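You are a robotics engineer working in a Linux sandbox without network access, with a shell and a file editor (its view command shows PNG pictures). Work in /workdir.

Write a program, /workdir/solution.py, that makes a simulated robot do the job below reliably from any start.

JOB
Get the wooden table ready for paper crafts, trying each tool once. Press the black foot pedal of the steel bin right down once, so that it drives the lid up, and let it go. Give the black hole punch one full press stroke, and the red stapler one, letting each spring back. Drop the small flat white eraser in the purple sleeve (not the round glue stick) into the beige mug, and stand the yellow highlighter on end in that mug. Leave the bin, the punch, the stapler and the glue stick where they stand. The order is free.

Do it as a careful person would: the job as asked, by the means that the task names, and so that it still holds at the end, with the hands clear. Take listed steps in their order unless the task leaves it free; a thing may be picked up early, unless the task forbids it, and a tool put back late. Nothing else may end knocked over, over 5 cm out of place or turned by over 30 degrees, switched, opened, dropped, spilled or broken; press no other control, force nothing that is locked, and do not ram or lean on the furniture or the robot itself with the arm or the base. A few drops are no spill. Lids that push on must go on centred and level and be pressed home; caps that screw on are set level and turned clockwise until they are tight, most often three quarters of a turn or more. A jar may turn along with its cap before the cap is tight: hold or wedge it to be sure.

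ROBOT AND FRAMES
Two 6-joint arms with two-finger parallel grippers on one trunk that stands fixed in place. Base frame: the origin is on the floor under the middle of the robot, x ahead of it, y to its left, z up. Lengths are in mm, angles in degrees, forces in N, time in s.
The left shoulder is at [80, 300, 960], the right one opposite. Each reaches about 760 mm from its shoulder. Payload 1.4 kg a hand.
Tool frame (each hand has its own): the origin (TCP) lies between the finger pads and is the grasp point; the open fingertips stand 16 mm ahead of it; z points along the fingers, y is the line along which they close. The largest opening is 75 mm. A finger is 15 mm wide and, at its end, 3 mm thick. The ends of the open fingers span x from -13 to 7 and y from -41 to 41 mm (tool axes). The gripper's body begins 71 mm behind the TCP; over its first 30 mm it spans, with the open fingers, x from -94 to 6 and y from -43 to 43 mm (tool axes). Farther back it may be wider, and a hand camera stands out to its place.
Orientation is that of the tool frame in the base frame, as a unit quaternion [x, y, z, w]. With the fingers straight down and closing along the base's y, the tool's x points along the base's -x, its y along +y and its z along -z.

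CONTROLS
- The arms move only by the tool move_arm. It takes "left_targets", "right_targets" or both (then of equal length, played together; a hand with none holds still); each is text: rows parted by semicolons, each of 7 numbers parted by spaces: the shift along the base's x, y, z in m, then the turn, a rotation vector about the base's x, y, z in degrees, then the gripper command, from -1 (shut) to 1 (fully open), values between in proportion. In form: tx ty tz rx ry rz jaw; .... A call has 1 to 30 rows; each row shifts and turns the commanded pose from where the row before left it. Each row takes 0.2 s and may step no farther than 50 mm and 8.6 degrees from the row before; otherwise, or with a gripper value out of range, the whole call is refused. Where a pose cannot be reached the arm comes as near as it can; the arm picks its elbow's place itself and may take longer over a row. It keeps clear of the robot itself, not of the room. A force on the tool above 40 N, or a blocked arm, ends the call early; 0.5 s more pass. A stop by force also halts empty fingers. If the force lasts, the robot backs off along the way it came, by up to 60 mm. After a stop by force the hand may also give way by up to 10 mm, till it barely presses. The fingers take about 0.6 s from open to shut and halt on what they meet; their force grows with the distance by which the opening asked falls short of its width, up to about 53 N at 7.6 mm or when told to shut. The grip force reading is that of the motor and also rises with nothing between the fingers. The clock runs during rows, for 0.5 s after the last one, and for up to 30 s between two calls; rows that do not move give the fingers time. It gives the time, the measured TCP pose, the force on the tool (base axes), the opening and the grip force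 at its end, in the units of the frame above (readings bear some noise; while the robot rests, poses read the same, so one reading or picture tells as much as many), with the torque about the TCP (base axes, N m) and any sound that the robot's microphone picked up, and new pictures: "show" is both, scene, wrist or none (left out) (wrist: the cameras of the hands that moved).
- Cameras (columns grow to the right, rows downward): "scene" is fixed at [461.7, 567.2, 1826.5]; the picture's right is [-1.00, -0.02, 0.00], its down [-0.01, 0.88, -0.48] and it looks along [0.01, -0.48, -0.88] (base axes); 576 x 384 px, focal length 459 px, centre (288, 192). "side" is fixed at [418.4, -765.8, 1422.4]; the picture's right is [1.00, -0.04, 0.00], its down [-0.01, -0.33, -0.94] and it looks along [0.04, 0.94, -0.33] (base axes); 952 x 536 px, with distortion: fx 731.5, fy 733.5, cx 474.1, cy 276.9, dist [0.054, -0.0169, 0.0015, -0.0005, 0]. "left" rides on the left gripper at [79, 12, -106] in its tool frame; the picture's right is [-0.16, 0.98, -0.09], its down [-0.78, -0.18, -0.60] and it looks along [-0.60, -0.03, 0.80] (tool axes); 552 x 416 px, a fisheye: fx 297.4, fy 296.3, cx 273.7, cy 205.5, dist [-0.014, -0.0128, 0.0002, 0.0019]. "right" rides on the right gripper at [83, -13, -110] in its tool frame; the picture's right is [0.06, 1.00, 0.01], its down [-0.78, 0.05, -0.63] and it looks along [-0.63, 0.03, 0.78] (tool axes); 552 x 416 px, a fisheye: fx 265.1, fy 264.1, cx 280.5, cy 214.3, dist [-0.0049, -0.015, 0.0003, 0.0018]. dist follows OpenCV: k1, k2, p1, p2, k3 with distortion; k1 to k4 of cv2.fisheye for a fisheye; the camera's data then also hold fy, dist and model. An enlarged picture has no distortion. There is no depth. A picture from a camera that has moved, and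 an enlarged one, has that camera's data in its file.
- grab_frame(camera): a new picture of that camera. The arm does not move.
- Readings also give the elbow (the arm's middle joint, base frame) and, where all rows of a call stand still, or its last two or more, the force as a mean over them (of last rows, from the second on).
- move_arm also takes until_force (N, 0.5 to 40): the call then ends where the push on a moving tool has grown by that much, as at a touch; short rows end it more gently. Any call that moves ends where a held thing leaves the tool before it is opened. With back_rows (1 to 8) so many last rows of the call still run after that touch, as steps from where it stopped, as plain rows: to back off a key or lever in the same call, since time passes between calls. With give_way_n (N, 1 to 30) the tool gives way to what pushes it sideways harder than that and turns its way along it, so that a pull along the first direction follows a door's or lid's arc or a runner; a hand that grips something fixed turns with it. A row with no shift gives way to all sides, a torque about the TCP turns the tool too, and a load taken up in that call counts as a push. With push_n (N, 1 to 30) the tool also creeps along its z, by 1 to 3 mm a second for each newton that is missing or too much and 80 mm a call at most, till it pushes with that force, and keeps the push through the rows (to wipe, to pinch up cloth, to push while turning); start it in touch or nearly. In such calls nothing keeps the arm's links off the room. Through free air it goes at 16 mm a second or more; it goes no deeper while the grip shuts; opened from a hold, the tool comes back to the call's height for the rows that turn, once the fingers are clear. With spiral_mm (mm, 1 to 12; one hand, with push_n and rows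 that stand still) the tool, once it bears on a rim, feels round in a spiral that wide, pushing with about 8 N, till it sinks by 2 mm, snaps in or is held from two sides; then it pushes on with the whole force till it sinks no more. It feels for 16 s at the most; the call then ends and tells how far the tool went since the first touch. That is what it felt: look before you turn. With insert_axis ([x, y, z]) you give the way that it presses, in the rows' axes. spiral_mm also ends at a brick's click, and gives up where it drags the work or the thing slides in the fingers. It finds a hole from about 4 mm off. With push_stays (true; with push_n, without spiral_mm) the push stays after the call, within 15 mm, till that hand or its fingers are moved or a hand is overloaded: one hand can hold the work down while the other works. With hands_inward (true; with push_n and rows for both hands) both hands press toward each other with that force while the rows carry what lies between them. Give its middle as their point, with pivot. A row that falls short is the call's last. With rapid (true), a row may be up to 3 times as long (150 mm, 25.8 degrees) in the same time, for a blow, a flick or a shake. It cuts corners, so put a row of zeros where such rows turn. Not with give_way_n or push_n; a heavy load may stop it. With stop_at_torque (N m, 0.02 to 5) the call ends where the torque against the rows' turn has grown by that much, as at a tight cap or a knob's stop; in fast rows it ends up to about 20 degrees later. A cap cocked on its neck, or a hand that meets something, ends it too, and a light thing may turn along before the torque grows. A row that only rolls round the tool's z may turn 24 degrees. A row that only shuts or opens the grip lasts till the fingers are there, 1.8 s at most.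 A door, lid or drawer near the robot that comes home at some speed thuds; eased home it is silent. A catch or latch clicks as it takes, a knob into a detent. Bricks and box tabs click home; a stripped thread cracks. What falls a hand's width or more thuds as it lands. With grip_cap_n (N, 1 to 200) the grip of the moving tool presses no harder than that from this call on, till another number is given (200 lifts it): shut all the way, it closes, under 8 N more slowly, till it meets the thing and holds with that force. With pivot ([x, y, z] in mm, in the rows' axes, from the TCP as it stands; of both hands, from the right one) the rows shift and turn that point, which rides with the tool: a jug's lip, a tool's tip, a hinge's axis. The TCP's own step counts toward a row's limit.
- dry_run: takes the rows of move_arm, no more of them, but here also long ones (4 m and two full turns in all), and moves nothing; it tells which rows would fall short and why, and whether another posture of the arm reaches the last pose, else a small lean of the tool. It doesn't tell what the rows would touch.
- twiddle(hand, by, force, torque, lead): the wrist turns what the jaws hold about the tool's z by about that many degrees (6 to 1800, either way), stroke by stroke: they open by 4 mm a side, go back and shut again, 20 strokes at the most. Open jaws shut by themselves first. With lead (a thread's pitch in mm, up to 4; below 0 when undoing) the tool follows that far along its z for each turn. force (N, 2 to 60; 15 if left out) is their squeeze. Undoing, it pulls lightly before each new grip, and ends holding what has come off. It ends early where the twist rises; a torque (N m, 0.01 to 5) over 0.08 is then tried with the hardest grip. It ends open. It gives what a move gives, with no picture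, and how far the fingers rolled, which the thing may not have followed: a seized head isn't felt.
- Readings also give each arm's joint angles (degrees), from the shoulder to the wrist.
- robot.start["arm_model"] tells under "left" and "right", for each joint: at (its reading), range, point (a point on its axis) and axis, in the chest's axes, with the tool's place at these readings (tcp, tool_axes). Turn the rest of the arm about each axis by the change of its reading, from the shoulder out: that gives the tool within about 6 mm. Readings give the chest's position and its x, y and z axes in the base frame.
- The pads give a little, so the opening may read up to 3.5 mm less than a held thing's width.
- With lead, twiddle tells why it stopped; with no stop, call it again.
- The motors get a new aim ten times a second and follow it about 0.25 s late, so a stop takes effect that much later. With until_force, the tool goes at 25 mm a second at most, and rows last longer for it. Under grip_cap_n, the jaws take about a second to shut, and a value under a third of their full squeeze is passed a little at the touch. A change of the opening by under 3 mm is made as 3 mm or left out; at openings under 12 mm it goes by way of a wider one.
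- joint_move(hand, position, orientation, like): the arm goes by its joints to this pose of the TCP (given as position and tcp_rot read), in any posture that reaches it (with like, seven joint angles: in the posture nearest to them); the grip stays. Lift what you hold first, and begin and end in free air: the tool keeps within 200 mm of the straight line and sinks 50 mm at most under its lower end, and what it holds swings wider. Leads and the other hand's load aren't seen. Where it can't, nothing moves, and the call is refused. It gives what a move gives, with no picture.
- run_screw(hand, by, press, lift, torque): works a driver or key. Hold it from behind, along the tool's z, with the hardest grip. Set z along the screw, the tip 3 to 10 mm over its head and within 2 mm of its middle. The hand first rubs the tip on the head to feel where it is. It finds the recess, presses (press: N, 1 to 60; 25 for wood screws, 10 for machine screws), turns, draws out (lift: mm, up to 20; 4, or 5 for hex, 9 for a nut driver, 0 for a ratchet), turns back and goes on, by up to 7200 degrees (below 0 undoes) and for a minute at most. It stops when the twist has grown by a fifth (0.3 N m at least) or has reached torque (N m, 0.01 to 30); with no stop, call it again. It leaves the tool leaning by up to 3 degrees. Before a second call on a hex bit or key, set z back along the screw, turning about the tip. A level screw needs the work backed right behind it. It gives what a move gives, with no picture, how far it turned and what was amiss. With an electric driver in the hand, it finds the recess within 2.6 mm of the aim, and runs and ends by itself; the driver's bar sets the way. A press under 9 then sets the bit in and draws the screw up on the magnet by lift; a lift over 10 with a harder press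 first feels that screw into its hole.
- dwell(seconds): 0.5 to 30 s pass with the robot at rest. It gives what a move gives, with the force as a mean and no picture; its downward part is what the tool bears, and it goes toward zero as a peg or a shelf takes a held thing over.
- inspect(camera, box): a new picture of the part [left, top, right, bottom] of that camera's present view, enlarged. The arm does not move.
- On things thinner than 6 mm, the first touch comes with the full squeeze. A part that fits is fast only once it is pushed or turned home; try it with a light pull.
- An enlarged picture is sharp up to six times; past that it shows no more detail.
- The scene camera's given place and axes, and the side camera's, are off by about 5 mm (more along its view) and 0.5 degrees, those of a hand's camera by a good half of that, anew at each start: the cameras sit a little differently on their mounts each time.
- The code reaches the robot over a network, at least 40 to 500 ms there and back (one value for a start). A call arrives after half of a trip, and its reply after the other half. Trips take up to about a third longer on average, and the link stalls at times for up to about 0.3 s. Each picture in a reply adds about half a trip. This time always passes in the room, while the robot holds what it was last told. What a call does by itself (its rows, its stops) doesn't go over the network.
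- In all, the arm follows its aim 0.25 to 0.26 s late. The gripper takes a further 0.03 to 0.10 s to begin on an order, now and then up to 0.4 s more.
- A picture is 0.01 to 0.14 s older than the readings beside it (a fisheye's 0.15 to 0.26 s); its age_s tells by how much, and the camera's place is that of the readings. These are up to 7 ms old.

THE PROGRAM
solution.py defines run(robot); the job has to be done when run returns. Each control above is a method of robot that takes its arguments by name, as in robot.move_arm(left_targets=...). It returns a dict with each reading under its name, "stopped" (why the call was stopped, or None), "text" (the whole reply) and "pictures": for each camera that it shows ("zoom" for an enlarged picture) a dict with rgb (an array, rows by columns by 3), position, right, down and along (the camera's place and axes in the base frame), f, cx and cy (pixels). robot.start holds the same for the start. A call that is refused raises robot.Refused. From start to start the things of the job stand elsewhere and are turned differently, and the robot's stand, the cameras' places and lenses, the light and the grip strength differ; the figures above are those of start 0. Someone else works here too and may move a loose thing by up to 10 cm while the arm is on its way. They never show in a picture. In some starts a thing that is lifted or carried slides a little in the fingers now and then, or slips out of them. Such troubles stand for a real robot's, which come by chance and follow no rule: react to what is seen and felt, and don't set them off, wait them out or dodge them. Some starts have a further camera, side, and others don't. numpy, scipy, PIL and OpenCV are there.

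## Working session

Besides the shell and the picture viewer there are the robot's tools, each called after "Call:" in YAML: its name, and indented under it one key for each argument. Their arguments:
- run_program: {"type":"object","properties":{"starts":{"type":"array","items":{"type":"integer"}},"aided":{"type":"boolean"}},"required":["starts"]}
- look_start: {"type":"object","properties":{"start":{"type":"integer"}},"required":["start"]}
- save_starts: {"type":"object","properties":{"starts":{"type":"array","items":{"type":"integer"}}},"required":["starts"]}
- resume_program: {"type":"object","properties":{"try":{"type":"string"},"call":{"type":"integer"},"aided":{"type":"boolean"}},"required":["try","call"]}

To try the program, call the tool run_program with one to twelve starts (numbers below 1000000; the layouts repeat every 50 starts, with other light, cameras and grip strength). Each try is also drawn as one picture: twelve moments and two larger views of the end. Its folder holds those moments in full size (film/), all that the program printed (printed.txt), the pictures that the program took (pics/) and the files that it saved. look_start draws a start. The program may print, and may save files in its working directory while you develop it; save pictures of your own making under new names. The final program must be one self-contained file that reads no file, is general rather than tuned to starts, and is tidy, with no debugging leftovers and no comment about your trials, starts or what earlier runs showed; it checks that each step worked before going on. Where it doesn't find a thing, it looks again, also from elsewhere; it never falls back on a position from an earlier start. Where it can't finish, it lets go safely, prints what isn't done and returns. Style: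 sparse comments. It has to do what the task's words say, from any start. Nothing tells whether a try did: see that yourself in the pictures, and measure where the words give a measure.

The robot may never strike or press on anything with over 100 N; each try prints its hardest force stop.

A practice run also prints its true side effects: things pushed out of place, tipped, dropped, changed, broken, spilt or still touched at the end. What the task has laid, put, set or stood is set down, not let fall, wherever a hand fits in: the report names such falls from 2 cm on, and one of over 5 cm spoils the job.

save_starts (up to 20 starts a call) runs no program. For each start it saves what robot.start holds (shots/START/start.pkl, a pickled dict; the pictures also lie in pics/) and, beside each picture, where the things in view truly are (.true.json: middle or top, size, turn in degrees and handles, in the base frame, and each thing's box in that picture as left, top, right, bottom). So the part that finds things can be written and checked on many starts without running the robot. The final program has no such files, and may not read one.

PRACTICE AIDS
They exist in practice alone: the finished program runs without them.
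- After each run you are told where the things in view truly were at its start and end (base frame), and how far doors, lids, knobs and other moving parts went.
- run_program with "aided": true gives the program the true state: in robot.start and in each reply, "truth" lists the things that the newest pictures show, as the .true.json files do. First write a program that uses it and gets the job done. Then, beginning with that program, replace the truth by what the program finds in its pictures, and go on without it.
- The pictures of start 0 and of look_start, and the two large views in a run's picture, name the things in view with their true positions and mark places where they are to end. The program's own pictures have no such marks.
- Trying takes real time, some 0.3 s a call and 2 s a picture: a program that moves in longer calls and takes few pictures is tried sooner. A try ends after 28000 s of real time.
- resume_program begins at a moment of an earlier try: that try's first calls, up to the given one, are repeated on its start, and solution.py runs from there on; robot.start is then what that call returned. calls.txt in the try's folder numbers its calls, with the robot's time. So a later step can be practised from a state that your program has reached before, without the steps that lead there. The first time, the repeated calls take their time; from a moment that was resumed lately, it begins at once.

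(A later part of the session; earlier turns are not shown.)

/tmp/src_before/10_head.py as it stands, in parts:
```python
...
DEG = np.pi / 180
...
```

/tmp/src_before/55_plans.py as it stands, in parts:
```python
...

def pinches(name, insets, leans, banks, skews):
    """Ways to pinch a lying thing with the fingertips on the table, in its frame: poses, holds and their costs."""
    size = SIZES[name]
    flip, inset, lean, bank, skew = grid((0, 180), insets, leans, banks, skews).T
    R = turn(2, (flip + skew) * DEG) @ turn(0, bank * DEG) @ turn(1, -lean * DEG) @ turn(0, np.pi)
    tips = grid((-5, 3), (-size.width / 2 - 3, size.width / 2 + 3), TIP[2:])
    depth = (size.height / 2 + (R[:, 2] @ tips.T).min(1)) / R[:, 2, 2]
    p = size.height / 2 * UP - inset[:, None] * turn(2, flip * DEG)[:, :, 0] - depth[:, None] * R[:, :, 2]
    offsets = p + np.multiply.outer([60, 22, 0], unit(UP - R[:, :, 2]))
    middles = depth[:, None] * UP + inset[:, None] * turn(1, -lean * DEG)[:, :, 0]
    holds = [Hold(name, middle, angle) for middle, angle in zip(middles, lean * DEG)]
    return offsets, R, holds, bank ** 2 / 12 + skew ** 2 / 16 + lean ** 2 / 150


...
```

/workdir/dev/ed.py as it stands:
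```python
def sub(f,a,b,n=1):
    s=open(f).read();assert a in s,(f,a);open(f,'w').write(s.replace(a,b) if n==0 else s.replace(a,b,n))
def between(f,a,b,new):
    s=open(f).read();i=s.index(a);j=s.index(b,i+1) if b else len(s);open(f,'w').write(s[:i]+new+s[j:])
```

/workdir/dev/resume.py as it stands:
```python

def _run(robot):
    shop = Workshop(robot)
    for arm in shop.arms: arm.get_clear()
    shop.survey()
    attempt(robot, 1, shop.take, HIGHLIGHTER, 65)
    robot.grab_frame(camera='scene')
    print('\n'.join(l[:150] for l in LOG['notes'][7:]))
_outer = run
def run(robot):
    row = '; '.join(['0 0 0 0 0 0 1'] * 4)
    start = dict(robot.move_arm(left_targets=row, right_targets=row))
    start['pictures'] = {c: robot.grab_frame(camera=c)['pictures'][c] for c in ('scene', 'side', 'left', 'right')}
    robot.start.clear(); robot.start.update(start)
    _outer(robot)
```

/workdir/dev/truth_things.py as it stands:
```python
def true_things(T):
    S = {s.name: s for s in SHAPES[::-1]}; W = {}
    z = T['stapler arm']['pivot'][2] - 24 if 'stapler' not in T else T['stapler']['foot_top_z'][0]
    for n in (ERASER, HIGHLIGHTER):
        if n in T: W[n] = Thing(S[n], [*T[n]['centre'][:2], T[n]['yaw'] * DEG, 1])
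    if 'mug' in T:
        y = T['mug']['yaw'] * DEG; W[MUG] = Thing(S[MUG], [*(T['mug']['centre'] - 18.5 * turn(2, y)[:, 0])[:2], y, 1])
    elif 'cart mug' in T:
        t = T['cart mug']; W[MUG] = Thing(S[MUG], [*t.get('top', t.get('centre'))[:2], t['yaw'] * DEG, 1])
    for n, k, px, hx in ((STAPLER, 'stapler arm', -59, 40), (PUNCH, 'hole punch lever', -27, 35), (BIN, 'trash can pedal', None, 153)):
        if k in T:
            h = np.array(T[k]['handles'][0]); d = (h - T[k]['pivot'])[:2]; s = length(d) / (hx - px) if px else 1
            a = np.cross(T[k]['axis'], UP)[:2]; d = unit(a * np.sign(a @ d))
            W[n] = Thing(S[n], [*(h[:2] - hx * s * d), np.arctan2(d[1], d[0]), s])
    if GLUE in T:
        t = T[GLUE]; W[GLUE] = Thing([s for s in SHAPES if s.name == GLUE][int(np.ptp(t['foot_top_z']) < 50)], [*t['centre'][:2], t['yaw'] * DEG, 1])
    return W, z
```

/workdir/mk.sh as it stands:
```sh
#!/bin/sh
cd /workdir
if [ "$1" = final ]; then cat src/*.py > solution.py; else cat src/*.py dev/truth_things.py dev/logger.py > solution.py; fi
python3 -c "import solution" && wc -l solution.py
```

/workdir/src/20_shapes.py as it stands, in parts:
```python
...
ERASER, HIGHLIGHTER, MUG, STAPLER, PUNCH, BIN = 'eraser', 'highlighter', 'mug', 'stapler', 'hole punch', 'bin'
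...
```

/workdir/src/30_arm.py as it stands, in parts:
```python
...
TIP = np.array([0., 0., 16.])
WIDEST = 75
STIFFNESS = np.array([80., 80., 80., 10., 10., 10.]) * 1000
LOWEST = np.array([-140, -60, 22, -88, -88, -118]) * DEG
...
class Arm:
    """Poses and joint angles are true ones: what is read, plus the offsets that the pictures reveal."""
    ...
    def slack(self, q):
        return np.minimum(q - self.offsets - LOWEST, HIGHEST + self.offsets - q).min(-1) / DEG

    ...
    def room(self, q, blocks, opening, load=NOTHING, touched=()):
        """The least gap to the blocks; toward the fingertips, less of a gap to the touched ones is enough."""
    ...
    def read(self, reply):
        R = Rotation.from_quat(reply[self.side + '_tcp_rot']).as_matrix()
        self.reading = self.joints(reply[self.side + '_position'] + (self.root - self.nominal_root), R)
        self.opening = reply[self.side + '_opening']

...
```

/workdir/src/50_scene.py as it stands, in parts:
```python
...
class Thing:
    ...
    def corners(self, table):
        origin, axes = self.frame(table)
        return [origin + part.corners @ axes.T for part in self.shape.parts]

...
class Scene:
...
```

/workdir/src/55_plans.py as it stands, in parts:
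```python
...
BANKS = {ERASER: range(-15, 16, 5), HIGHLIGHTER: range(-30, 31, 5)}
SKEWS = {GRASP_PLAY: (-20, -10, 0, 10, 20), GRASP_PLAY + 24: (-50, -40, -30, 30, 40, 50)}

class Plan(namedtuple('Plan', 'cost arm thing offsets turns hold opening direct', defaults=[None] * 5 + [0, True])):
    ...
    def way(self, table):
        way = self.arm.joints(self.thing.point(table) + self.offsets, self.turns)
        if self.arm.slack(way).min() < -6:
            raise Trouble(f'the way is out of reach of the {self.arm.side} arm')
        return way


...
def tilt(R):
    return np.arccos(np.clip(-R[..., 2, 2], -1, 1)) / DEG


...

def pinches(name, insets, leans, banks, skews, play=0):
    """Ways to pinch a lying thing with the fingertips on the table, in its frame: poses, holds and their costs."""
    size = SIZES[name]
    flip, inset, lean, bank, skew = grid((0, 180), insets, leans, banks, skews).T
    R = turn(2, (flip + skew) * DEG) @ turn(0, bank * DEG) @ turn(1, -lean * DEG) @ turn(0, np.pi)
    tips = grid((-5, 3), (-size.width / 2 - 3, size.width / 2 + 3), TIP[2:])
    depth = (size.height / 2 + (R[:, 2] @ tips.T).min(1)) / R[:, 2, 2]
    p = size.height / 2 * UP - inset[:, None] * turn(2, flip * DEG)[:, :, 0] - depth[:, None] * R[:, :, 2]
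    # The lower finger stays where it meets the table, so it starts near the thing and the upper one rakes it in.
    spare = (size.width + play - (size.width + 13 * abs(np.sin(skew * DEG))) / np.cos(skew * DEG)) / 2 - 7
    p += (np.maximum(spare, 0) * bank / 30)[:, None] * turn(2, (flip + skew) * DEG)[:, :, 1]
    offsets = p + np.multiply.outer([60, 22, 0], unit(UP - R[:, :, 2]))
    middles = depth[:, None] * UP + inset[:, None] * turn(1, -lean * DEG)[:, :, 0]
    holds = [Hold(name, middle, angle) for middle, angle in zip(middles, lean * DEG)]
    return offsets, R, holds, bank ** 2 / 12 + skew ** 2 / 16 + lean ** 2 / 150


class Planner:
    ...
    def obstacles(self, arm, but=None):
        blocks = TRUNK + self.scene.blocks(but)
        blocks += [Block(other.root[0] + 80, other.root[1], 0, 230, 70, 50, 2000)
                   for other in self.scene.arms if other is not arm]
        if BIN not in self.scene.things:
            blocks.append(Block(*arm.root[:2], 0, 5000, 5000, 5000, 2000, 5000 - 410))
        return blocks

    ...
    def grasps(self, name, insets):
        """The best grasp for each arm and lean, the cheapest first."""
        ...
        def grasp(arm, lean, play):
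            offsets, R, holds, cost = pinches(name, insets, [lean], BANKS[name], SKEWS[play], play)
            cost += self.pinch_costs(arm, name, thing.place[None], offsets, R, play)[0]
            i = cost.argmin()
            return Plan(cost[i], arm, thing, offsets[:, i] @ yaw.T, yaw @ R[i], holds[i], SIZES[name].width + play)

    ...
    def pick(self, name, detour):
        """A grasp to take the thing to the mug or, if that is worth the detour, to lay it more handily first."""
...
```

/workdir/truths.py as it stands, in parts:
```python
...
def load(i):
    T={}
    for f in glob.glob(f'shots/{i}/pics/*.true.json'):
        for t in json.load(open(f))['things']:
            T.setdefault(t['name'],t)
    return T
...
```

```bash
cd /workdir && python3 - <<'E'
exec(open('/workdir/dev/ed.py').read())
f='src/55_plans.py'
sub(f,"def pinches(name, insets, leans, banks, skews, play=0):","def pinches(name, insets, leans, banks, skews):")
between(f,"    # The lower finger stays","    offsets = p + np.multiply.outer([60, 22, 0]","")
sub(f,"SKEWS[play], play)","SKEWS[play])")
sub(f,"""    return offsets, R, holds, bank ** 2 / 12 + skew ** 2 / 16 + lean ** 2 / 150
""","""    span = (size.width + FINGER_WIDTH * abs(np.sin(skew * DEG))) / np.cos(skew * DEG)
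    escape = np.maximum(span * abs(np.sin(bank * DEG)) - size.height / 2, 0)
    return offsets, R, holds, bank ** 2 / 12 + skew ** 2 / 16 + lean ** 2 / 150 + 25 * escape ** 2
""")
sub(f,"(-50, -40, -30, 30, 40, 50)","(-58, -50, -40, -30, 30, 40, 50, 58)")
sub('src/30_arm.py',"WIDEST = 75\n","WIDEST, FINGER_WIDTH = 75, 13\n")
E
cat > /tmp/g.py <<'E'
exec(open('dev/lab.py').read())
i=29
r=types.SimpleNamespace(start=pickle.load(open(f'shots/{i}/start.pkl','rb')));arms=[Arm(r,s) for s in('left','right')];sc=Scene(arms)
sc.things,sc.state[0]=true_things(load(i));pl=Planner(sc)
for th in sc.things.values(): sc.on_table+=th.corners(0)
del sc.things[ERASER]
for pl_ in [(721,224,-140),(741,202,-138),(739,204,-126),(735,215,-120),(770,260,-152),(808,187,-104),(700,180,-150),(690,350,-152),(673,259,-152)]:
    t=sc.things[HIGHLIGHTER];t.place=np.array([*pl_[:2],pl_[2]*DEG,1])
    o=[]
    for p in pl.grasps(HIGHLIGHTER,np.array([0,-1,1])*30.5)[:3]+[pl.pick(HIGHLIGHTER,65)]:
        if not np.isfinite(p.cost): o.append('none');continue
        y=p.turns[:,1];sk=(np.arctan2(y[1],y[0])/DEG-pl_[2])%180-90
        o.append(f'c{p.cost:.0f} t{tilt(p.turns):.0f} b{np.arcsin(y[2])/DEG:.0f} l{p.hold.angle/DEG:.0f} sk{sk:.0f} room{p.arm.room(p.way(sc.table),pl.obstacles(p.arm,HIGHLIGHTER),p.opening).min():.0f} sl{p.arm.slack(p.way(sc.table)).min():.0f}')
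    print(pl_,*o,sep=' | ')
E
python3 /tmp/g.py
```

```text
(721, 224, -140) | c191 t50 b5 l-50 sk-40 room7 sl10 | c292 t41 b-30 l-30 sk0 room-1 sl15 | c951 t46 b-25 l-40 sk-40 room13 sl5 | c236 t50 b5 l-50 sk-40 room7 sl10
(741, 202, -138) | c335 t51 b-10 l-50 sk-58 room5 sl4 | c305 t51 b-10 l-50 sk-58 room5 sl4
(739, 204, -126) | c8425 t56 b30 l-50 sk58 room5 sl5 | c4354 t56 b30 l-50 sk58 room5 sl5
(735, 215, -120) | c1294 t52 b-15 l-50 sk-58 room-4 sl6 | c4298 t41 b-30 l30 sk50 room4 sl9 | c788 t52 b-15 l-50 sk-58 room-4 sl6
(770, 260, -152) | c151 t53 b-20 l-50 sk-20 room12 sl9 | c215 t53 b-20 l-50 sk-20 room12 sl9
(808, 187, -104) | none
(700, 180, -150) | c225 t52 b-15 l-50 sk-40 room10 sl2 | c263 t52 b-15 l-50 sk-40 room10 sl2
(690, 350, -152) | c13 t40 b0 l-40 sk0 room44 sl10 | c51 t36 b-20 l-30 sk10 room51 sl13 | c89 t51 b10 l-50 sk0 room47 sl17 | c124 t40 b0 l-40 sk0 room44 sl10
(673, 259, -152) | c39 t40 b-5 l-40 sk-20 room18 sl18 | c75 t36 b-20 l-30 sk-20 room15 sl9 | c97 t51 b10 l-50 sk-10 room4 sl15 | c138 t40 b-5 l-40 sk-20 room18 sl18
```

```bash
cd /workdir && sed -i 's/np.array(\[0,-1,1\])\*30.5/np.arange(-48,49,12)/' /tmp/g.py && python3 /tmp/g.py | cut -c1-140; ./mk.sh && cat dev/resume.py | sed 's/    shop.survey()/    NEEDED.remove(ERASER); shop.survey()/' >> solution.py
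```

```text
(721, 224, -140) | c191 t50 b5 l-50 sk-40 room7 sl10 | c273 t41 b-30 l-30 sk0 room-0 sl10 | c399 t44 b-20 l-40 sk-40 room7 sl3 | c236 t50 b5
(741, 202, -138) | c324 t51 b-10 l-50 sk-58 room3 sl10 | c305 t51 b-10 l-50 sk-58 room5 sl4
(739, 204, -126) | c4228 t56 b-30 l-50 sk-50 room4 sl2 | c8517 t41 b-30 l30 sk58 room1 sl6 | c4354 t56 b30 l-50 sk58 room5 sl5
(735, 215, -120) | c729 t54 b-25 l-50 sk-30 room-4 sl27 | c1119 t48 b-30 l-40 sk-30 room-3 sl13 | c4297 t41 b-30 l30 sk50 room10 sl9 | c788 
(770, 260, -152) | c137 t52 b-15 l-50 sk-20 room3 sl20 | c8514 t48 b30 l-40 sk-58 room0 sl9 | c215 t53 b-20 l-50 sk-20 room12 sl9
(808, 187, -104) | none
(700, 180, -150) | c200 t50 b-5 l-50 sk-40 room4 sl9 | c263 t52 b-15 l-50 sk-40 room10 sl2
(690, 350, -152) | c13 t40 b0 l-40 sk0 room41 sl15 | c27 t33 b-15 l-30 sk0 room58 sl10 | c89 t51 b10 l-50 sk0 room47 sl17 | c124 t40 b0 l-40
(673, 259, -152) | c36 t41 b-10 l-40 sk-10 room14 sl14 | c72 t38 b-25 l-30 sk-10 room20 sl15 | c95 t51 b10 l-50 sk-10 room9 sl10 | c138 t40 
1573 solution.py
```

Call:
resume_program:
  try: "031_start329"
  call: 131
  aided: true

```text
start 329: the program ran to its end; ended at 295 s after 56 calls; force stops 0; side effects: none; picture: runs/033_start329/film.png
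truly, at the start (base frame, mm): trash can pedal middle [600.0, -344.0, 948.0], turned to -0.0 degrees (shut 0.0, open 6.0); hole punch lever middle [709.0, -78.0, 963.0], turned to -0.0 degrees (shut 0.0, open 16.0); stapler arm middle [560.0, -151.0, 948.0], turned to -0.0 degrees (shut 0.0, open 9.0); eraser middle [516.0, -8.0, 914.0], turned -63.0 degrees; cart mug top [576.0, 154.0, 914.0], turned 148.0 degrees; highlighter middle [673.0, 259.0, 917.0], turned -152.0 degrees; mug middle [561.0, 164.0, 959.0], turned 148.0 degrees; stapler middle [561.0, -150.0, 924.0], turned -105.0 degrees
truly, at the end (base frame, mm): trash can pedal middle [600.0, -344.0, 948.0], turned to -0.0 degrees (shut 0.0, open 6.0); hole punch lever middle [709.0, -78.0, 963.0], turned to -0.0 degrees (shut 0.0, open 16.0); stapler arm middle [560.0, -151.0, 948.0], turned to -0.0 degrees (shut 0.0, open 9.0); eraser middle [573.0, 154.0, 919.0], turned -21.0 degrees; cart mug top [571.0, 150.0, 914.0], turned 143.0 degrees; highlighter middle [763.0, 194.0, 917.0], turned -131.0 degrees; mug middle [557.0, 162.0, 959.0], turned 143.0 degrees; glue stick middle [853.0, 59.0, 958.0], turned -171.0 degrees; stapler middle [561.0, -150.0, 924.0], turned -105.0 degrees; hole punch middle [716.0, -85.0, 926.0], turned -135.0 degrees; stack of napkins middle [952.0, -65.0, 1004.0], turned 76.0 degrees; napkin holder middle [952.0, -65.0, 984.0], turned 76.0 degrees
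truly, parts that move: trash can pedal turns from 0 (shut) to 6 (open) degrees: -0 at the start, -0 to -0 on the way, -0 at the end; hole punch lever turns from 0 (shut) to 16 (open) degrees: -0 at the start, -0 to -0 on the way, -0 at the end; stapler arm turns from 0 (shut) to 9 (open) degrees: -0 at the start, -0 to -0 on the way, -0 at the end; trash can lid turns from 0 (shut) to 94 (open) degrees: -0 at the start, -0 to -0 on the way, -0 at the end
the highlighter is not in the hand
[27|7]       truth mug [561.0, 164.0, 959.0] -> [566.0, 163.0, 959.0] 147.0 0
[29|7]       truth eraser [577.0, 155.0, 919.0] -> [582.0, 154.0, 919.0] -16.0 0
[30|9] in place highlighter True {'sta': 1, 'hig': 1, 'mug': 0, 'hol': 1, 'bin': 1, 'glu': 1, 'nap': 1} err(1,3,-1,0)
[30|9] plan highlighter left cost 290 tilt 41 bank -30 -30 False [ -6.2  56.1  45.   37.7   4.2 -53.9]
[31|9]    at [14.  -6.1 50.2] rot 2 lag 2 aimz -30 open 45.8 [-11.4, 0.8, 3.4] 
[32|9]       truth highlighter [721.0, 224.0, 917.0] -> [754.0, 202.0, 917.0] -131.0 26
[32|9]    at [-2.2  5.9 12.3] rot 4 lag 4 aimz -44 open 45.6 [-4.6, -0.2, 9.5] 
[33|9]       truth highlighter [754.0, 202.0, 917.0] -> [763.0, 194.0, 917.0] -131.0 108
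[33|9]    at [-2.   5.2 12.4] rot 5 lag 5 aimz -49 open 45.4 [1.4, -1.3, 10.1] 
[34|9]    at [-2.6  5.5 13.2] rot 6 lag 6 aimz -50 open 45.8 [3.9, -1.6, 9.1] 
[35|9]    at [-4.1  6.4 15.2] rot 7 lag 7 aimz -52 open 45.8 [6.5, -1.9, 9.5] 
[39|12]    at [-4.4  6.4 16. ] rot 8 lag 8 aimz -53 open 24.6 [4.1, -2.5, 7.2] 
[40|12]    at [-8.1  8.4 21.4] rot 11 lag 11 aimz -76 open 24.6 [6.0, -2.5, 11.5] 
[41|12]    at [-8.7  5.8 21.9] rot 12 lag 12 aimz -77 open 24.6 [5.0, -0.7, 10.0] 
[42|12]       truth mug [566.0, 165.0, 960.0] -> [566.0, 170.0, 963.0] 148.0 8
[42|12]    at [-4.6 -0.2 14.6] rot 11 lag 11 aimz -69 open 24.6 [3.8, -1.3, 9.9] 
[43|12]       truth eraser [582.0, 156.0, 925.0] -> [582.0, 158.0, 929.0] -16.0 13
[43|12]       truth mug [566.0, 170.0, 963.0] -> [567.0, 175.0, 965.0] 148.0 13
[43|12]    at [-0.9 -4.3  5.6] rot 9 lag 9 aimz -60 open 24.3 [2.7, -1.0, 9.4] 
[44|12]       truth eraser [582.0, 158.0, 929.0] -> [582.0, 161.0, 932.0] -16.0 18
[44|12]       truth mug [567.0, 175.0, 965.0] -> [567.0, 180.0, 967.0] 148.0 18
[44|12]    at [ -0.3 -10.   -2. ] rot 8 lag 8 aimz -53 open 0.0 [0.3, 0.4, 7.4] 
[45|12]       truth eraser [582.0, 161.0, 932.0] -> [574.0, 154.0, 919.0] -21.0 0
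[45|12]       truth mug [567.0, 180.0, 967.0] -> [557.0, 162.0, 959.0] 142.0 0
[45|12]    at [ 14.8 -17.1  42.2] rot 2 lag 2 aimz 14 open 0.0 [2.8, -0.5, -2.3] 
[50|15] find highlighter [763.6 198.    4.    1. ] err(1,4,2,1)
[50|15] TROUBLE the highlighter is not in the hand
```

```bash
cd /workdir && wc -l src/*.py && cat src/60_job.py
```

```text
   75 src/10_head.py
   86 src/20_shapes.py
  209 src/30_arm.py
  153 src/40_view.py
  353 src/50_scene.py
  226 src/55_plans.py
  348 src/60_job.py
   23 src/70_run.py
 1473 total
# The job.

NEEDED = [STAPLER, HIGHLIGHTER, ERASER, MUG, PUNCH, BIN]
GRIP_FORCE, MOST_FORCE = 30, 29
MOST_LAG, BRIEF_LAG = 35 * DEG, 46 * DEG
FLEX = .08


class Workshop:
    def __init__(self, robot):
        self.robot = robot
        self.arms = [Arm(robot, side) for side in ('left', 'right')]
        self.scene = Scene(self.arms)
        self.planner = Planner(self.scene)
        self.fixed = [camera for camera in ('scene', 'side') if camera in robot.start['pictures']]
        self.random = np.random.default_rng(0)
        self.held, self.misses, self.gone_from = None, [], {}
        for arm in self.arms:
            self.scene.add_view(arm.side, robot.start['pictures'][arm.side])
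        self.scene.forget_views()

    def travel(self, arm, goal):
        for other in self.arms:
            if other is not arm:
                self.park(other)
        arm.travel(goal, self.planner.obstacles(arm) + [self.scene.table_block()])

    def park(self, arm):
        if length(arm.command - PARKED) > .01:
            arm.travel(PARKED + arm.offsets, self.planner.obstacles(arm) + [self.scene.table_block()])

    # Looking.

    def picture(self, camera):
        view = self.scene.add_view(camera, self.robot.grab_frame(camera=camera)['pictures'][camera])
        self.scene.fit([view], self.scene.things.values())
        return view

    def close_ups(self, point, radius):
        views = []
        for camera in self.fixed:
            whole = View(self.robot.start['pictures'][camera], None)
            size, pixel = np.array([whole.width, whole.height]), whole.project(point)
            if (pixel > 0).all() and (pixel < size).all():
                half = np.minimum(radius / whole.grain(point) * size / whole.height, size / 2)
                centre = np.clip(pixel, half, size - half)
                reply = self.robot.inspect(camera=camera, box=np.r_[centre - half, centre + half].astype(int).tolist())
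                views.append(self.scene.add_view(camera, reply['pictures']['zoom']))
        self.scene.fit(views, self.scene.things.values())
        return views

    def viewpoint(self, arm, point, steep):
        """A free posture in which the hand's camera looks past the fingers at the point, from a new side."""
        q = self.random.uniform(LOWEST + 6 * DEG, HIGHEST - 6 * DEG, (60000, 6)) * [0, 1, 1, 1, .7, 1]
        sights = np.array([[-.42, 0, .9]])
        if steep:
            sights = self.random.uniform([-.34, -.8, .9], [-.15, .8, .9], (len(q), 3))
            sights[:, 0] -= self.random.uniform(size=len(q)) * sights[:, 1] ** 2
        p, R = arm.pose(q)
        eye, ahead = p + R @ arm.camera, (R @ unit(sights)[..., None])[..., 0]
        distance = (eye[:, 2] - point[2]) / np.maximum(-ahead[:, 2], .01)
        met, wanted = eye + distance[:, None] * ahead - arm.root, point - arm.root
        q[:, 0] = np.arctan2(wanted[1], wanted[0]) - np.arctan2(met[:, 1], met[:, 0])
        cost = distance / 200 + 3 * ahead[:, 2] + 10 * steep * length(ahead[:, :2]) + .25 * length(q - arm.aim)
        useful = (abs(length(met[:, :2]) - length(wanted[:2])) < 25) & (distance > 190) & (arm.slack(q) > 4)
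        useful &= np.minimum(eye[:, 0], p[:, 0]) > arm.root[0] + 150
        q, cost = q[useful], cost[useful]
        p, R = arm.pose(q)
        for view in self.scene.views:
            cost += 1.5 * np.exp(-(length(p + R @ arm.camera - view.eye) / 120) ** 2)
        roof = self.scene.table_block()._replace(top=self.scene.table + 80)
        cost[arm.room(q, self.planner.obstacles(arm) + [roof], arm.jaws, arm.load) < 40] = np.inf
        return q[cost.argmin()] if np.isfinite(cost).any() else arm.aim

    def glance(self, arm):
        arm.rest(.6)
        return self.picture(arm.side)

    def look_at(self, arm, point, steep=False):
        self.travel(arm, self.viewpoint(arm, point, steep))
        return self.glance(arm)

    def arms_near(self, point):
        nearest, other = sorted(self.arms, key=lambda arm: length(point - arm.root))
        busy = [arm for arm in self.arms if len(arm.load)]
        return busy or [nearest] + [other] * int(length(point - other.root) < 850)

    def survey(self):
        scene = self.scene
        for arm in self.arms:
            arm.shift(max(1010 - arm.pose(arm.aim)[0][2], 1) * UP, 40)
            arm.follow(PARKED)
        for camera in self.fixed:
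            self.picture(camera)
        spots = [place for name in NEEDED[:4] for _, _, place in scene.leads(name, 1)]
        middle = np.r_[np.median(spots or [[500, 0]], axis=0), scene.table]
        leftward = unit(np.cross(UP, middle))
        looks = [(arm, middle) for arm in self.arms_near(middle)]
        looks += [(self.arms_near(middle + d * leftward)[0], middle + d * leftward) for d in (-300, -150, 150)]
        for arm, point in sorted(looks, key=lambda look: look[0].side, reverse=True):
            self.look_at(arm, point)
        missing = [name for name in NEEDED if not scene.find(name)]
        for name in missing[::-1]:
            self.search(name)
        for name, d in ((GLUE, 100), (NAPKINS, 0)):
            if not scene.find(name):
                beyond = middle + 180 * np.cross(leftward, UP) + d * leftward
                self.look_at(self.arms_near(beyond)[0], beyond)
                scene.find(name)
        scene.fit(scene.views, scene.things.values())

    def search(self, name, near=None):
        """Looks for a thing from more and more places."""
        scene = self.scene
        for attempt in range(7):
            leads = [place for _, _, place in scene.leads(name, 2)]
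            if near is not None and attempt < 3:
                place = near[:2]
            elif leads and attempt % 3 < 2:
                place = leads[attempt // 3 % len(leads)]
            else:
                place = self.arms[attempt % 2].root[:2] + 500 * turn(2, self.random.uniform(-.9, .9))[:2, 0]
            point = np.r_[place, scene.table]
            arms = self.arms_near(point)
            self.look_at(arms[attempt % 2 % len(arms)], point)
            if attempt in (0, 3):
                self.close_ups(point, 200)
            if scene.find(name):
                return True
        return False

    def locate(self, name, near=None):
        if name not in self.scene.things and not self.scene.find(name) and not self.search(name, near):
            raise Trouble(f'the {name} is not to be seen')

    def all_in_place(self, arm, name, strict):
        """Checks from where the hand waits that nothing has been moved, and finds again what has."""
        scene = self.scene
        scene.forget_views()
        self.glance(arm)
        self.picture(self.fixed[0])
        if scene.votes(name) < 1 or min(map(scene.votes, scene.things)) < 0:
            for camera in self.fixed[1:]:
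                self.picture(camera)
        in_place = True
        for other, thing in list(scene.things.items()):
            if scene.votes(other) < (strict and other == name):
                del scene.things[other]
                if other == name:
                    self.locate(name, thing.place)
                    in_place = False
                elif scene.find(other):
                    in_place &= length(scene.things[other].place[:2] - thing.place[:2]) < 8
                else:
                    scene.things[other] = thing
        return in_place

    def still_there(self, arm, name):
        """A last look before the hand acts. A thing that has gone is forgotten, but only once from each place."""
        scene, place = self.scene, self.scene.things[name].place[:2]
        scene.forget_views()
        for camera in [arm.side] + self.fixed:
            scene.add_view(camera, self.robot.grab_frame(camera=camera)['pictures'][camera])
            if scene.votes(name, 8) > 0:
                break
        if scene.votes(name, 8) < 0 and length(place - self.gone_from.get(name, np.inf)) > 8:
            self.gone_from[name] = place
            del scene.things[name]
        scene.forget_views()
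        return name in scene.things

    def find_again(self, name, near):
        scene = self.scene
        scene.forget_views()
        self.look_at(self.arms_near(near)[0], np.r_[near[:2], scene.table])
        for camera in self.fixed:
            self.picture(camera)
        return scene.find(name)

    def look_into_mug(self, arm, name):
        scene = self.scene
        scene.forget_views()
        floor = scene.things[MUG].point(scene.table, z=MUG_FLOOR)
        for attempt in range(3):
            views = self.close_ups(floor + 60 * UP, 110) if attempt == 1 else [self.look_at(arm, floor, steep=True)]
            for view in views:
                if scene.shows_in_mug(view, name):
                    if name == ERASER:
                        self.planner.in_mug = [scene.on_mug_floor(view, name)]
                    return True
        return False

    # Acting.

    def approach(self, name, make_plan):
        for attempt in range(4):
            self.locate(name)
            plan = make_plan()
            if not np.isfinite(plan.cost):
                raise Trouble(f'no hand can get at the {name}')
            plan.arm.jaws = plan.opening
            self.travel(plan.arm, plan.way(self.scene.table)[0])
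            if self.all_in_place(plan.arm, name, strict=attempt == 0):
                return plan
        raise Trouble(f'the place of the {name} stays uncertain')

    def press(self, name):
        scene, stroke = self.scene, LEVERS[name].stroke
        plan = self.approach(name, lambda: self.planner.press(name, 7 * self.misses.count(name)))
        arm, way, touch = plan.arm, plan.way(scene.table), plan.goal(scene.table)
        arm.follow(way[1], step=15)
        arm.sink_to(touch + 8 * UP, 0)
        if not self.still_there(arm, name):
            arm.follow(way[0], step=15)
            self.find_again(name, touch)
            raise Trouble(f'the {name} has been moved')
        arm.slide_to(touch - 3 * UP, 6)
        aims, travels, home = [way[0], way[1], arm.aim], [0, 0], False
        try:
            home = self.bear_down(plan, touch, aims, travels)
            if home:
                arm.rest(1)
            arm.follow(*aims[-2:2:-2], *aims[2::-1], step=16)
        except Trouble as trouble:
            print(trouble)
        if travels[-1] < (.45 if home else .7) * stroke:
            self.misses.append(name)
            raise Trouble(f'the {name} went down by only {travels[-1]:.0f} mm')

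    def bear_down(self, plan, touch, aims, travels):
        """Raises the force step by step till the lever yields no more, or returns False if the fingers slide off."""
        arm, (forward, aside, _) = plan.arm, turn(2, plan.thing.place[2]).T
        lever, top = LEVERS[plan.thing.shape.name], np.r_[touch[:2], min(arm.pose(arm.q)[0][2], touch[2] + 2)]

        def pressing(force, deeper=0):
            q = arm.joints(arm.pose(arm.q)[0] - 1.5 * slip - deeper * UP, plan.turns)
            return arm.strained(q, force * (left * lever.slope * forward - UP))

        left, slip = 1, (arm.pose(arm.q)[0] - top) * [1, 1, 0]
        for force in np.arange(3.5, MOST_FORCE, 2.5):
            lag = angle_between(arm.pose(pressing(force))[1], arm.pose(arm.q)[1])
            aims.append(pressing(force * min(MOST_LAG / lag, 1)))
            if lag > MOST_LAG:
                # An arm that stays farther behind its aim counts as blocked, so the last push is a brief one.
                peak = pressing(min(force * BRIEF_LAG / lag, force * (1.05 + left), MOST_FORCE), left * lever.stroke)
                arm.follow(peak, peak, peak, peak, aims[-1], step=20)
            else:
                arm.follow(aims[-1], step=12)
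            moved = arm.pose(arm.q + FLEX * (arm.q - arm.aim))[0] - top
            left = np.clip(1 + moved[2] / lever.stroke, 0, 1)
            slip = moved * [1, 1, 0] - (1 - left) * lever.drift * forward
            if max(abs(slip @ np.c_[forward, aside]) - lever.leeway) > force / 8 or -moved[2] > lever.stroke + 14:
                return False
            travels.append(-moved[2])
            if lag > MOST_LAG or travels[-3] > max(.75 * lever.stroke, travels[-1] - 2.5):
                break
        return True

    def holding(self):
        if self.held:
            arm, size = self.held.arm, SIZES[self.held.hold.name]
            if arm.jaws > 0 or not size.height - 6 < arm.opening < size.width + 5:
                self.held, arm.load = None, NOTHING
        return self.held is not None

    def take(self, name, detour):
        scene = self.scene
        plan = self.approach(name, lambda: self.planner.pick(name, detour))
        arm, way, goal = plan.arm, plan.way(scene.table), plan.goal(scene.table) - 2 * UP
        arm.follow(way[1], step=15)
        arm.sink_to(goal, 5)
        if self.still_there(arm, name):
            del scene.things[name]
            if arm.pose(arm.q)[0][2] > goal[2] + 4:
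                arm.grip(plan.opening - GRASP_PLAY + 8)
                arm.sink_to(goal, 0)
            self.held, arm.load = plan, plan.hold.balls()
            arm.grip(0, grip_cap_n=GRIP_FORCE)
            if not self.holding() and arm.opening > 2:
                arm.grip(plan.opening)
        arm.follow(*way[-2::-1], step=15)
        if not self.holding():
            self.find_again(name, goal)
            raise Trouble(f'the {name} is not in the hand')

    def let_go(self, plan, into=None):
        arm, name, way, deeper = plan.arm, plan.hold.name, plan.way(self.scene.table), 0 if into else 2
        arm.follow(*way[:-1], step=15)
        arm.sink_to(plan.goal(self.scene.table) - deeper * UP, deeper)
        miss = length(arm.pose(arm.q)[0] - plan.goal(self.scene.table))
        if not into or self.still_there(arm, into) and miss < 25:
            arm.grip(SIZES[name].width + RELEASE_PLAY)
        kept = self.holding()
        arm.follow(*way[-2::-1], step=12)
        if kept:
            raise Trouble(f'the {name} did not go into the {into}')

    def lay_down(self):
        plan = self.planner.lay(self.held.arm, self.held.hold)
        if not np.isfinite(plan.cost):
            plan = self.held
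        self.travel(plan.arm, plan.way(self.scene.table)[0])
        self.let_go(plan)

    def deliver(self):
        """Takes the held thing to the mug; if it has shifted badly in the fingers, it is laid down instead."""
        scene, planner, arm = self.scene, self.planner, self.held.arm
        for _ in range(3):
            plan = self.approach(MUG, lambda: planner.deliver(arm, self.held.hold))
            if not self.holding():
                raise Trouble(f'the {plan.hold.name} has slipped out')
            if plan.hold.name == ERASER:
                return self.let_go(plan, MUG)
            self.close_ups(arm.pose(arm.q)[0] - 40 * UP, 130)
            hold = scene.in_hand(arm, plan.hold)
            if length(hold.balls() - plan.hold.balls()).max() < 4:
                break
            self.held, arm.load = self.held._replace(hold=hold), hold.balls()
            if planner.deliver(arm, hold).cost > plan.cost + 50:
                return self.lay_down()
        self.let_go(plan, MUG)

    def put_in_mug(self, name):
        scene = self.scene
        self.locate(MUG)
        self.locate(name)
        for attempt in range(8):
            mug = scene.things[MUG].point(scene.table)
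            try:
                if not self.holding():
                    self.take(name, 50 + 15 * attempt)
                if self.held.direct:
                    self.deliver()
                else:
                    self.lay_down()
            except (Trouble, self.robot.Refused) as trouble:
                print(trouble)
            arm = max(self.arms, key=lambda arm: length(arm.command - PARKED))
            hand, lost = arm.pose(arm.q)[0], not self.holding() and name not in scene.things
            if MUG not in scene.things and not self.find_again(MUG, mug):
                self.locate(MUG, mug)
            if lost and length(hand[:2] - scene.things[MUG].place[:2]) < 110 and self.look_into_mug(arm, name):
                return
            if lost and not self.find_again(name, hand):
                self.locate(name, hand)
        raise Trouble(f'the {name} did not get into the mug')
```

```bash
cd /workdir && cat src/55_plans.py src/70_run.py
```

```text
# Choosing how the hands go about each step.

Lever = namedtuple('Lever', 'spots z stroke drift slope leeway')
LEVERS = {BIN: Lever([(155, 0), (155, -24), (155, 24)], 44, 27, 2, 0, (12, 14)),
          PUNCH: Lever([(33, 0), (33, -18), (33, 18), (33, -34), (33, 34)], 67, 17, 8, .14, (11, 11)),
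          STAPLER: Lever([(33, 0)], 60, 15, 4, 0, (11, 8))}
PRESS_FORCE = 26
GRASP_PLAY, RELEASE_PLAY = 28, 16
END_GRIP = {ERASER: 0, HIGHLIGHTER: 46}
BANKS = {ERASER: range(-15, 16, 5), HIGHLIGHTER: range(-30, 31, 5)}
SKEWS = {GRASP_PLAY: (-20, -10, 0, 10, 20), GRASP_PLAY + 24: (-58, -50, -40, -30, 30, 40, 50, 58)}


class Plan(namedtuple('Plan', 'cost arm thing offsets turns hold opening direct', defaults=[None] * 5 + [0, True])):
    """Tool poses about a thing, from where the hand waits to where it acts."""

    def goal(self, table):
        return self.thing.point(table) + self.offsets[-1]

    def way(self, table):
        way = self.arm.joints(self.thing.point(table) + self.offsets, self.turns)
        if self.arm.slack(way).min() < -6:
            raise Trouble(f'the way is out of reach of the {self.arm.side} arm')
        return way


class Hold(namedtuple('Hold', 'name middle angle')):
    """Where a thing lies between the fingers: its middle in the tool frame, and its axis from x toward z."""

    @property
    def axis(self):
        return turn(1, -self.angle)[:, 0]

    def changed(self, swing, slide):
        return Hold(self.name, turn(1, -swing) @ (self.middle + slide * self.axis), self.angle + swing)

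    def balls(self):
        size = SIZES[self.name]
        centres = self.middle + np.linspace(-.5, .5, 8)[:, None] * (size.length - size.width) * self.axis
        return np.c_[centres, np.full(8, size.width / 2 + 1)]


def tilt(R):
    return np.arccos(np.clip(-R[..., 2, 2], -1, 1)) / DEG


def cheapest(plans):
    return min(plans, key=lambda plan: plan.cost, default=Plan(np.inf))


def pinches(name, insets, leans, banks, skews):
    """Ways to pinch a lying thing with the fingertips on the table, in its frame: poses, holds and their costs."""
    size = SIZES[name]
    flip, inset, lean, bank, skew = grid((0, 180), insets, leans, banks, skews).T
    R = turn(2, (flip + skew) * DEG) @ turn(0, bank * DEG) @ turn(1, -lean * DEG) @ turn(0, np.pi)
    tips = grid((-5, 3), (-size.width / 2 - 3, size.width / 2 + 3), TIP[2:])
    depth = (size.height / 2 + (R[:, 2] @ tips.T).min(1)) / R[:, 2, 2]
    p = size.height / 2 * UP - inset[:, None] * turn(2, flip * DEG)[:, :, 0] - depth[:, None] * R[:, :, 2]
    offsets = p + np.multiply.outer([60, 22, 0], unit(UP - R[:, :, 2]))
    middles = depth[:, None] * UP + inset[:, None] * turn(1, -lean * DEG)[:, :, 0]
    holds = [Hold(name, middle, angle) for middle, angle in zip(middles, lean * DEG)]
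    span = (size.width + FINGER_WIDTH * abs(np.sin(skew * DEG))) / np.cos(skew * DEG)
    escape = np.maximum(span * abs(np.sin(bank * DEG)) - size.height / 2, 0)
    return offsets, R, holds, bank ** 2 / 12 + skew ** 2 / 16 + lean ** 2 / 150 + 25 * escape ** 2


class Planner:
    def __init__(self, scene):
        self.scene = scene
        self.in_mug = []

    def obstacles(self, arm, but=None):
        blocks = TRUNK + self.scene.blocks(but)
        blocks += [Block(other.root[0] + 80, other.root[1], 0, 230, 70, 50, 2000)
                   for other in self.scene.arms if other is not arm]
        if BIN not in self.scene.things:
            blocks.append(Block(*arm.root[:2], 0, 5000, 5000, 5000, 2000, 5000 - 410))
        return blocks

    def press(self, name, setback=0):
        scene, thing, lever = self.scene, self.scene.things[name], LEVERS[name]
        origin, axes = thing.frame(scene.table)
        handle, *rest = thing.blocks(scene.table)
        plans = []
        for arm, (x, y) in itertools.product(scene.arms, lever.spots):
            spot = axes @ [x - setback, y, lever.z - 2 * lever.slope * setback]
            R = arm.orientations(origin + spot)
            R = R[tilt(R) < 82]
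            p = spot + 2 * UP - R @ (TIP - [0, 0, 3]) + 5 * np.clip(5 * R[:, 2:, 0], -1, 1) * R[:, :, 0]
            pressed = p + lever.drift * axes[:, 0] - (lever.stroke + 6) * UP
            offsets = np.array([p + 30 * UP - 35 * R[:, :, 2], p + 14 * UP, p, pressed])
            ways = arm.joints(origin + offsets, R)
            strained = arm.strained(ways[-1], -PRESS_FORCE * UP)
            blocks = self.obstacles(arm, name) + [block for block in rest if block.top > handle.top]
            cost = arm.awkwardness(ways, blocks, 0, touched=[scene.table_block()])
            cost += arm.awkwardness(ways[2:3], [], 0, touched=[handle._replace(top=scene.table + spot[2] - 5)]) / 2
            lag = angle_between(arm.pose(strained)[1], R) / DEG
            cost += tilt(R) / 2 + 3 * np.maximum(tilt(R) - 70, 0) + lag + np.maximum(lag - 48, 0) + y ** 2 / 120
            cost[arm.slack(strained) < 1] = np.inf
            i = cost.argmin()
            astride = abs(R[i, :, 1] @ axes[:, 1]) > .7 and abs(R[i, 2, 1]) < .12
            plans.append(Plan(cost[i], arm, thing, offsets[:3, i], R[i], opening=12 * astride))
        return cheapest(plans)

    def pinch_costs(self, arm, name, places, offsets, R, play):
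        """How awkward each pinch is for the thing lying at each place."""
        yaws = turn(2, places[:, 2])
        origins = np.c_[places[:, :2], np.full(len(places), self.scene.table)]
        ways = arm.joints(origins[:, None] + np.einsum('pij,snj->spni', yaws, offsets), yaws[:, None] @ R)
        cost = arm.awkwardness(ways.reshape(len(offsets), -1, 6), self.obstacles(arm, name), SIZES[name].width + play,
                               touched=[self.scene.table_block()])
        return cost.reshape(len(places), len(R))

    def grasps(self, name, insets):
        """The best grasp for each arm and lean, the cheapest first."""
        thing = self.scene.things[name]
        yaw = turn(2, thing.place[2])

        def grasp(arm, lean, play):
            offsets, R, holds, cost = pinches(name, insets, [lean], BANKS[name], SKEWS[play])
            cost += self.pinch_costs(arm, name, thing.place[None], offsets, R, play)[0]
            i = cost.argmin()
            return Plan(cost[i], arm, thing, offsets[:, i] @ yaw.T, yaw @ R[i], holds[i], SIZES[name].width + play)

        plans = [cheapest(grasp(arm, lean, play) for play in SKEWS)
                 for arm, lean in itertools.product(self.scene.arms, range(-50, 51, 10))]
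        return sorted((plan for plan in plans if np.isfinite(plan.cost)), key=lambda plan: plan.cost)

    def pick(self, name, detour):
        """A grasp to take the thing to the mug or, if that is worth the detour, to lay it more handily first."""
        plans = [plan._replace(cost=plan.cost + self.deliver(plan.arm, plan.hold).cost)
                 for plan in self.grasps(name, [END_GRIP[name]])]
        if cheapest(plans).cost > detour + 30:
            plans += [plan._replace(cost=plan.cost / 2 + self.lay(plan.arm, plan.hold).cost + detour, direct=False)
                      for plan in self.grasps(name, np.array([0, -1, 1]) * SIZES[name].length / 4)[:4]]
        return cheapest(plans)

    def lay(self, arm, hold):
        """Lays the held thing down among the other things, where it can be taken up well for the mug."""
        name, scene = hold.name, self.scene
        hull = ConvexHull(np.vstack(scene.on_table)[:, :2])
        places = grid(*(np.arange(low, high, 25) for low, high in zip(hull.min_bound, hull.max_bound)),
                      np.arange(0, 180, 20) * DEG)
        along = np.multiply.outer(np.linspace(-.5, .5, 5) * SIZES[name].length, turn(2, places[:, 2])[:, :, 0])
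        points = np.c_[places[:, :2], np.full(len(places), scene.table)] + along
        inside = (points[1:4, :, :2] @ hull.equations[:, :2].T + hull.equations[:, 2]).max((0, 2)) < 5
        free = np.min([block.footprint().gap(points) for block in scene.blocks(but=name)], (0, 1)) > 35
        places = places[inside & free & (length(places[:, :2] - arm.root[:2]) < 620)]
        if not len(places):
            return Plan(np.inf)
        afterwards = np.full(len(places), 500.)
        for other, lean in itertools.product(scene.arms, (-20, 0, 10, 20, 30)):
            offsets, R, holds, cost = pinches(name, [END_GRIP[name]], [lean], (-14, -7, 0, 7, 14), [0])
            cost += self.deliver(other, holds[2]).cost
            if np.isfinite(cost).any():
                cost = cost + self.pinch_costs(other, name, places, offsets, R, GRASP_PLAY)
                afterwards = np.minimum(afterwards, cost.min(1))
        inset = hold.middle[0] / np.cos(hold.angle)
        offsets, R, _, cost = pinches(name, [inset], [hold.angle / DEG], BANKS[name], [0])
        now = scene.things[name].place if name in scene.things else arm.pose(arm.q)[0]
        cost = cost / 4 + self.pinch_costs(arm, name, places, offsets, R, GRASP_PLAY) / 2
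        cost += (afterwards + length(places[:, :2] - now[:2]) / 15)[:, None]
        place, i = np.unravel_index(cost.argmin(), cost.shape)
        yaw = turn(2, places[place, 2])
        return Plan(cost[place, i], arm, Thing(None, [*places[place], 1]), offsets[:, i] @ yaw.T, yaw @ R[i], hold)

    def deliver(self, arm, hold):
        return self.drop(arm, hold) if hold.name == ERASER else self.stand(arm, hold)

    def drop(self, arm, hold):
        """Holds the eraser as deep in the mug as the fingers fit, if possible leaving the middle free."""
        R = arm.orientations(self.scene.things[MUG].point(self.scene.table))
        steepness = abs(R[:, 2] @ hold.axis)
        waiting = (MUG_RIM + 40 + 25 * steepness)[:, None] * UP
        plans = []
        for depth, aside in [(24, 8), (24, -8), (24, 0), (12, 0), (0, 0), (-12, 0), (-24, 0)]:
            offsets = np.linspace(waiting, (MUG_RIM - depth) * UP, 3) - R @ (hold.middle + [0, aside, 0])
            cost = 32 - depth - abs(aside) + tilt(R) / 4 + 25 * steepness ** 8
            plans.append(self.into_mug(arm, hold, offsets, np.array([R] * 3), cost, hold.balls()))
        return cheapest(plans)

    def footings(self, ups):
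        """For each lean of the highlighter, two places for its foot from which it can't topple far, and their costs."""
        feet, lean = disc_grid(29, 4) @ np.eye(2, 3), np.arccos(ups[:, 2:])
        falls = (ups * [1, 1, 0])[:, None] + 3.5 * DEG * CIRCLE[::3]
        rocks_back = length(falls)[..., None] < 8 * DEG
        ahead = unit(np.where(rocks_back, -falls, falls)) @ feet.T
        resting = np.arctan((np.sqrt(ahead ** 2 + 36 ** 2 - length(feet) ** 2) - ahead) / (MUG_RIM - MUG_FLOOR)) / DEG
        toppling = np.clip(length(falls) / DEG / 4 - .75, .1, 1)
        cost = (toppling[..., None] * resting ** 2).mean(1) / 25 + (lean / DEG) ** 2 / 40 + length(feet) ** 2 / 120
        for block in self.in_mug:
            cost += 4 * np.clip(14 - block.gap(feet), 0, 12)
        at_rim = length(feet[:, :2] + (MUG_RIM * ups[:, :2] / ups[:, 2:])[:, None])
        costs = np.stack([cost + np.maximum(at_rim - limit, 0) ** 2 / 8 for limit in (20, 29)], 1)
        heights = MUG_FLOOR + SIZES[HIGHLIGHTER].width / 2 * np.sin(lean)
        return feet[costs.argmin(-1)] + heights[..., None] * UP, costs.min(-1)

    def stand(self, arm, hold):
        """Holds the highlighter upright in the mug with its end on the floor; far out, the hand tips on its way."""
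        mug = self.scene.things[MUG].point(self.scene.table)
        end = hold.middle + SIZES[HIGHLIGHTER].length / 2 * hold.axis
        leans = Rotation.from_rotvec(np.r_[disc_grid(3, 2), disc_grid(33, 5.5)] @ np.eye(2, 3) * DEG).as_matrix()
        feet, costs = self.footings(leans[:, :, 2])
        R = leans[:, None] @ turn(2, np.arange(0, 360, 15) * DEG) @ turn(1, hold.angle + np.pi / 2)
        lean, choice, yaw = np.nonzero(arm.slack(arm.joints(mug + feet[:, :, None] - R[:, None] @ end, R[:, None])) > 0)
        foot, cost, R = feet[lean, choice], costs[lean, choice], R[lean, yaw]
        heights = np.array([1, .7, .4, .12, 0])[:, None, None]
        plans = []
        for tipping in (0, 15):
            turns = Rotation.from_rotvec(np.outer(heights * tipping * DEG, unit(np.cross(mug - arm.root, UP))))
            turns = turns.as_matrix()[:, None] @ R
            offsets = (1 - heights ** 2 / 2) * foot + heights * (MUG_RIM + 24) * UP - turns @ end
            plans.append(self.into_mug(arm, hold, offsets, turns, cost + tipping / 2, NOTHING))
        return cheapest(plans)

    def into_mug(self, arm, hold, offsets, turns, cost, load):
        if not len(cost):
            return Plan(np.inf)
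        mug = self.scene.things[MUG]
        ways = arm.joints(mug.point(self.scene.table) + offsets[[0, -1]], turns[[0, -1]])
        blocks = self.obstacles(arm, hold.name) + [self.scene.table_block()]
        cost = cost + arm.awkwardness(ways, blocks, SIZES[hold.name].width + RELEASE_PLAY, load)
        i = cost.argmin()
        return Plan(cost[i], arm, mug, offsets[:, i], turns[:, i], hold)


def attempt(robot, tries, step, *arguments):
    for _ in range(tries):
        try:
            step(*arguments)
            return True
        except (Trouble, robot.Refused) as trouble:
            print(trouble)
    return False


def run(robot):
    shop = Workshop(robot)
    attempt(robot, 2, shop.survey)
    undone = [f'pressing the {name}' for name in LEVERS if not attempt(robot, 4, shop.press, name)]
    for name in (ERASER, HIGHLIGHTER):
        if not attempt(robot, 1, shop.put_in_mug, name):
            undone.append(f'putting the {name} into the mug')
        if shop.holding():
            attempt(robot, 2, shop.lay_down)
    for arm in shop.arms:
        if not attempt(robot, 2, shop.park, arm):
            undone.append(f'taking the {arm.side} hand away')
    print('Not done: ' + ', '.join(undone) if undone else 'Done.')
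```

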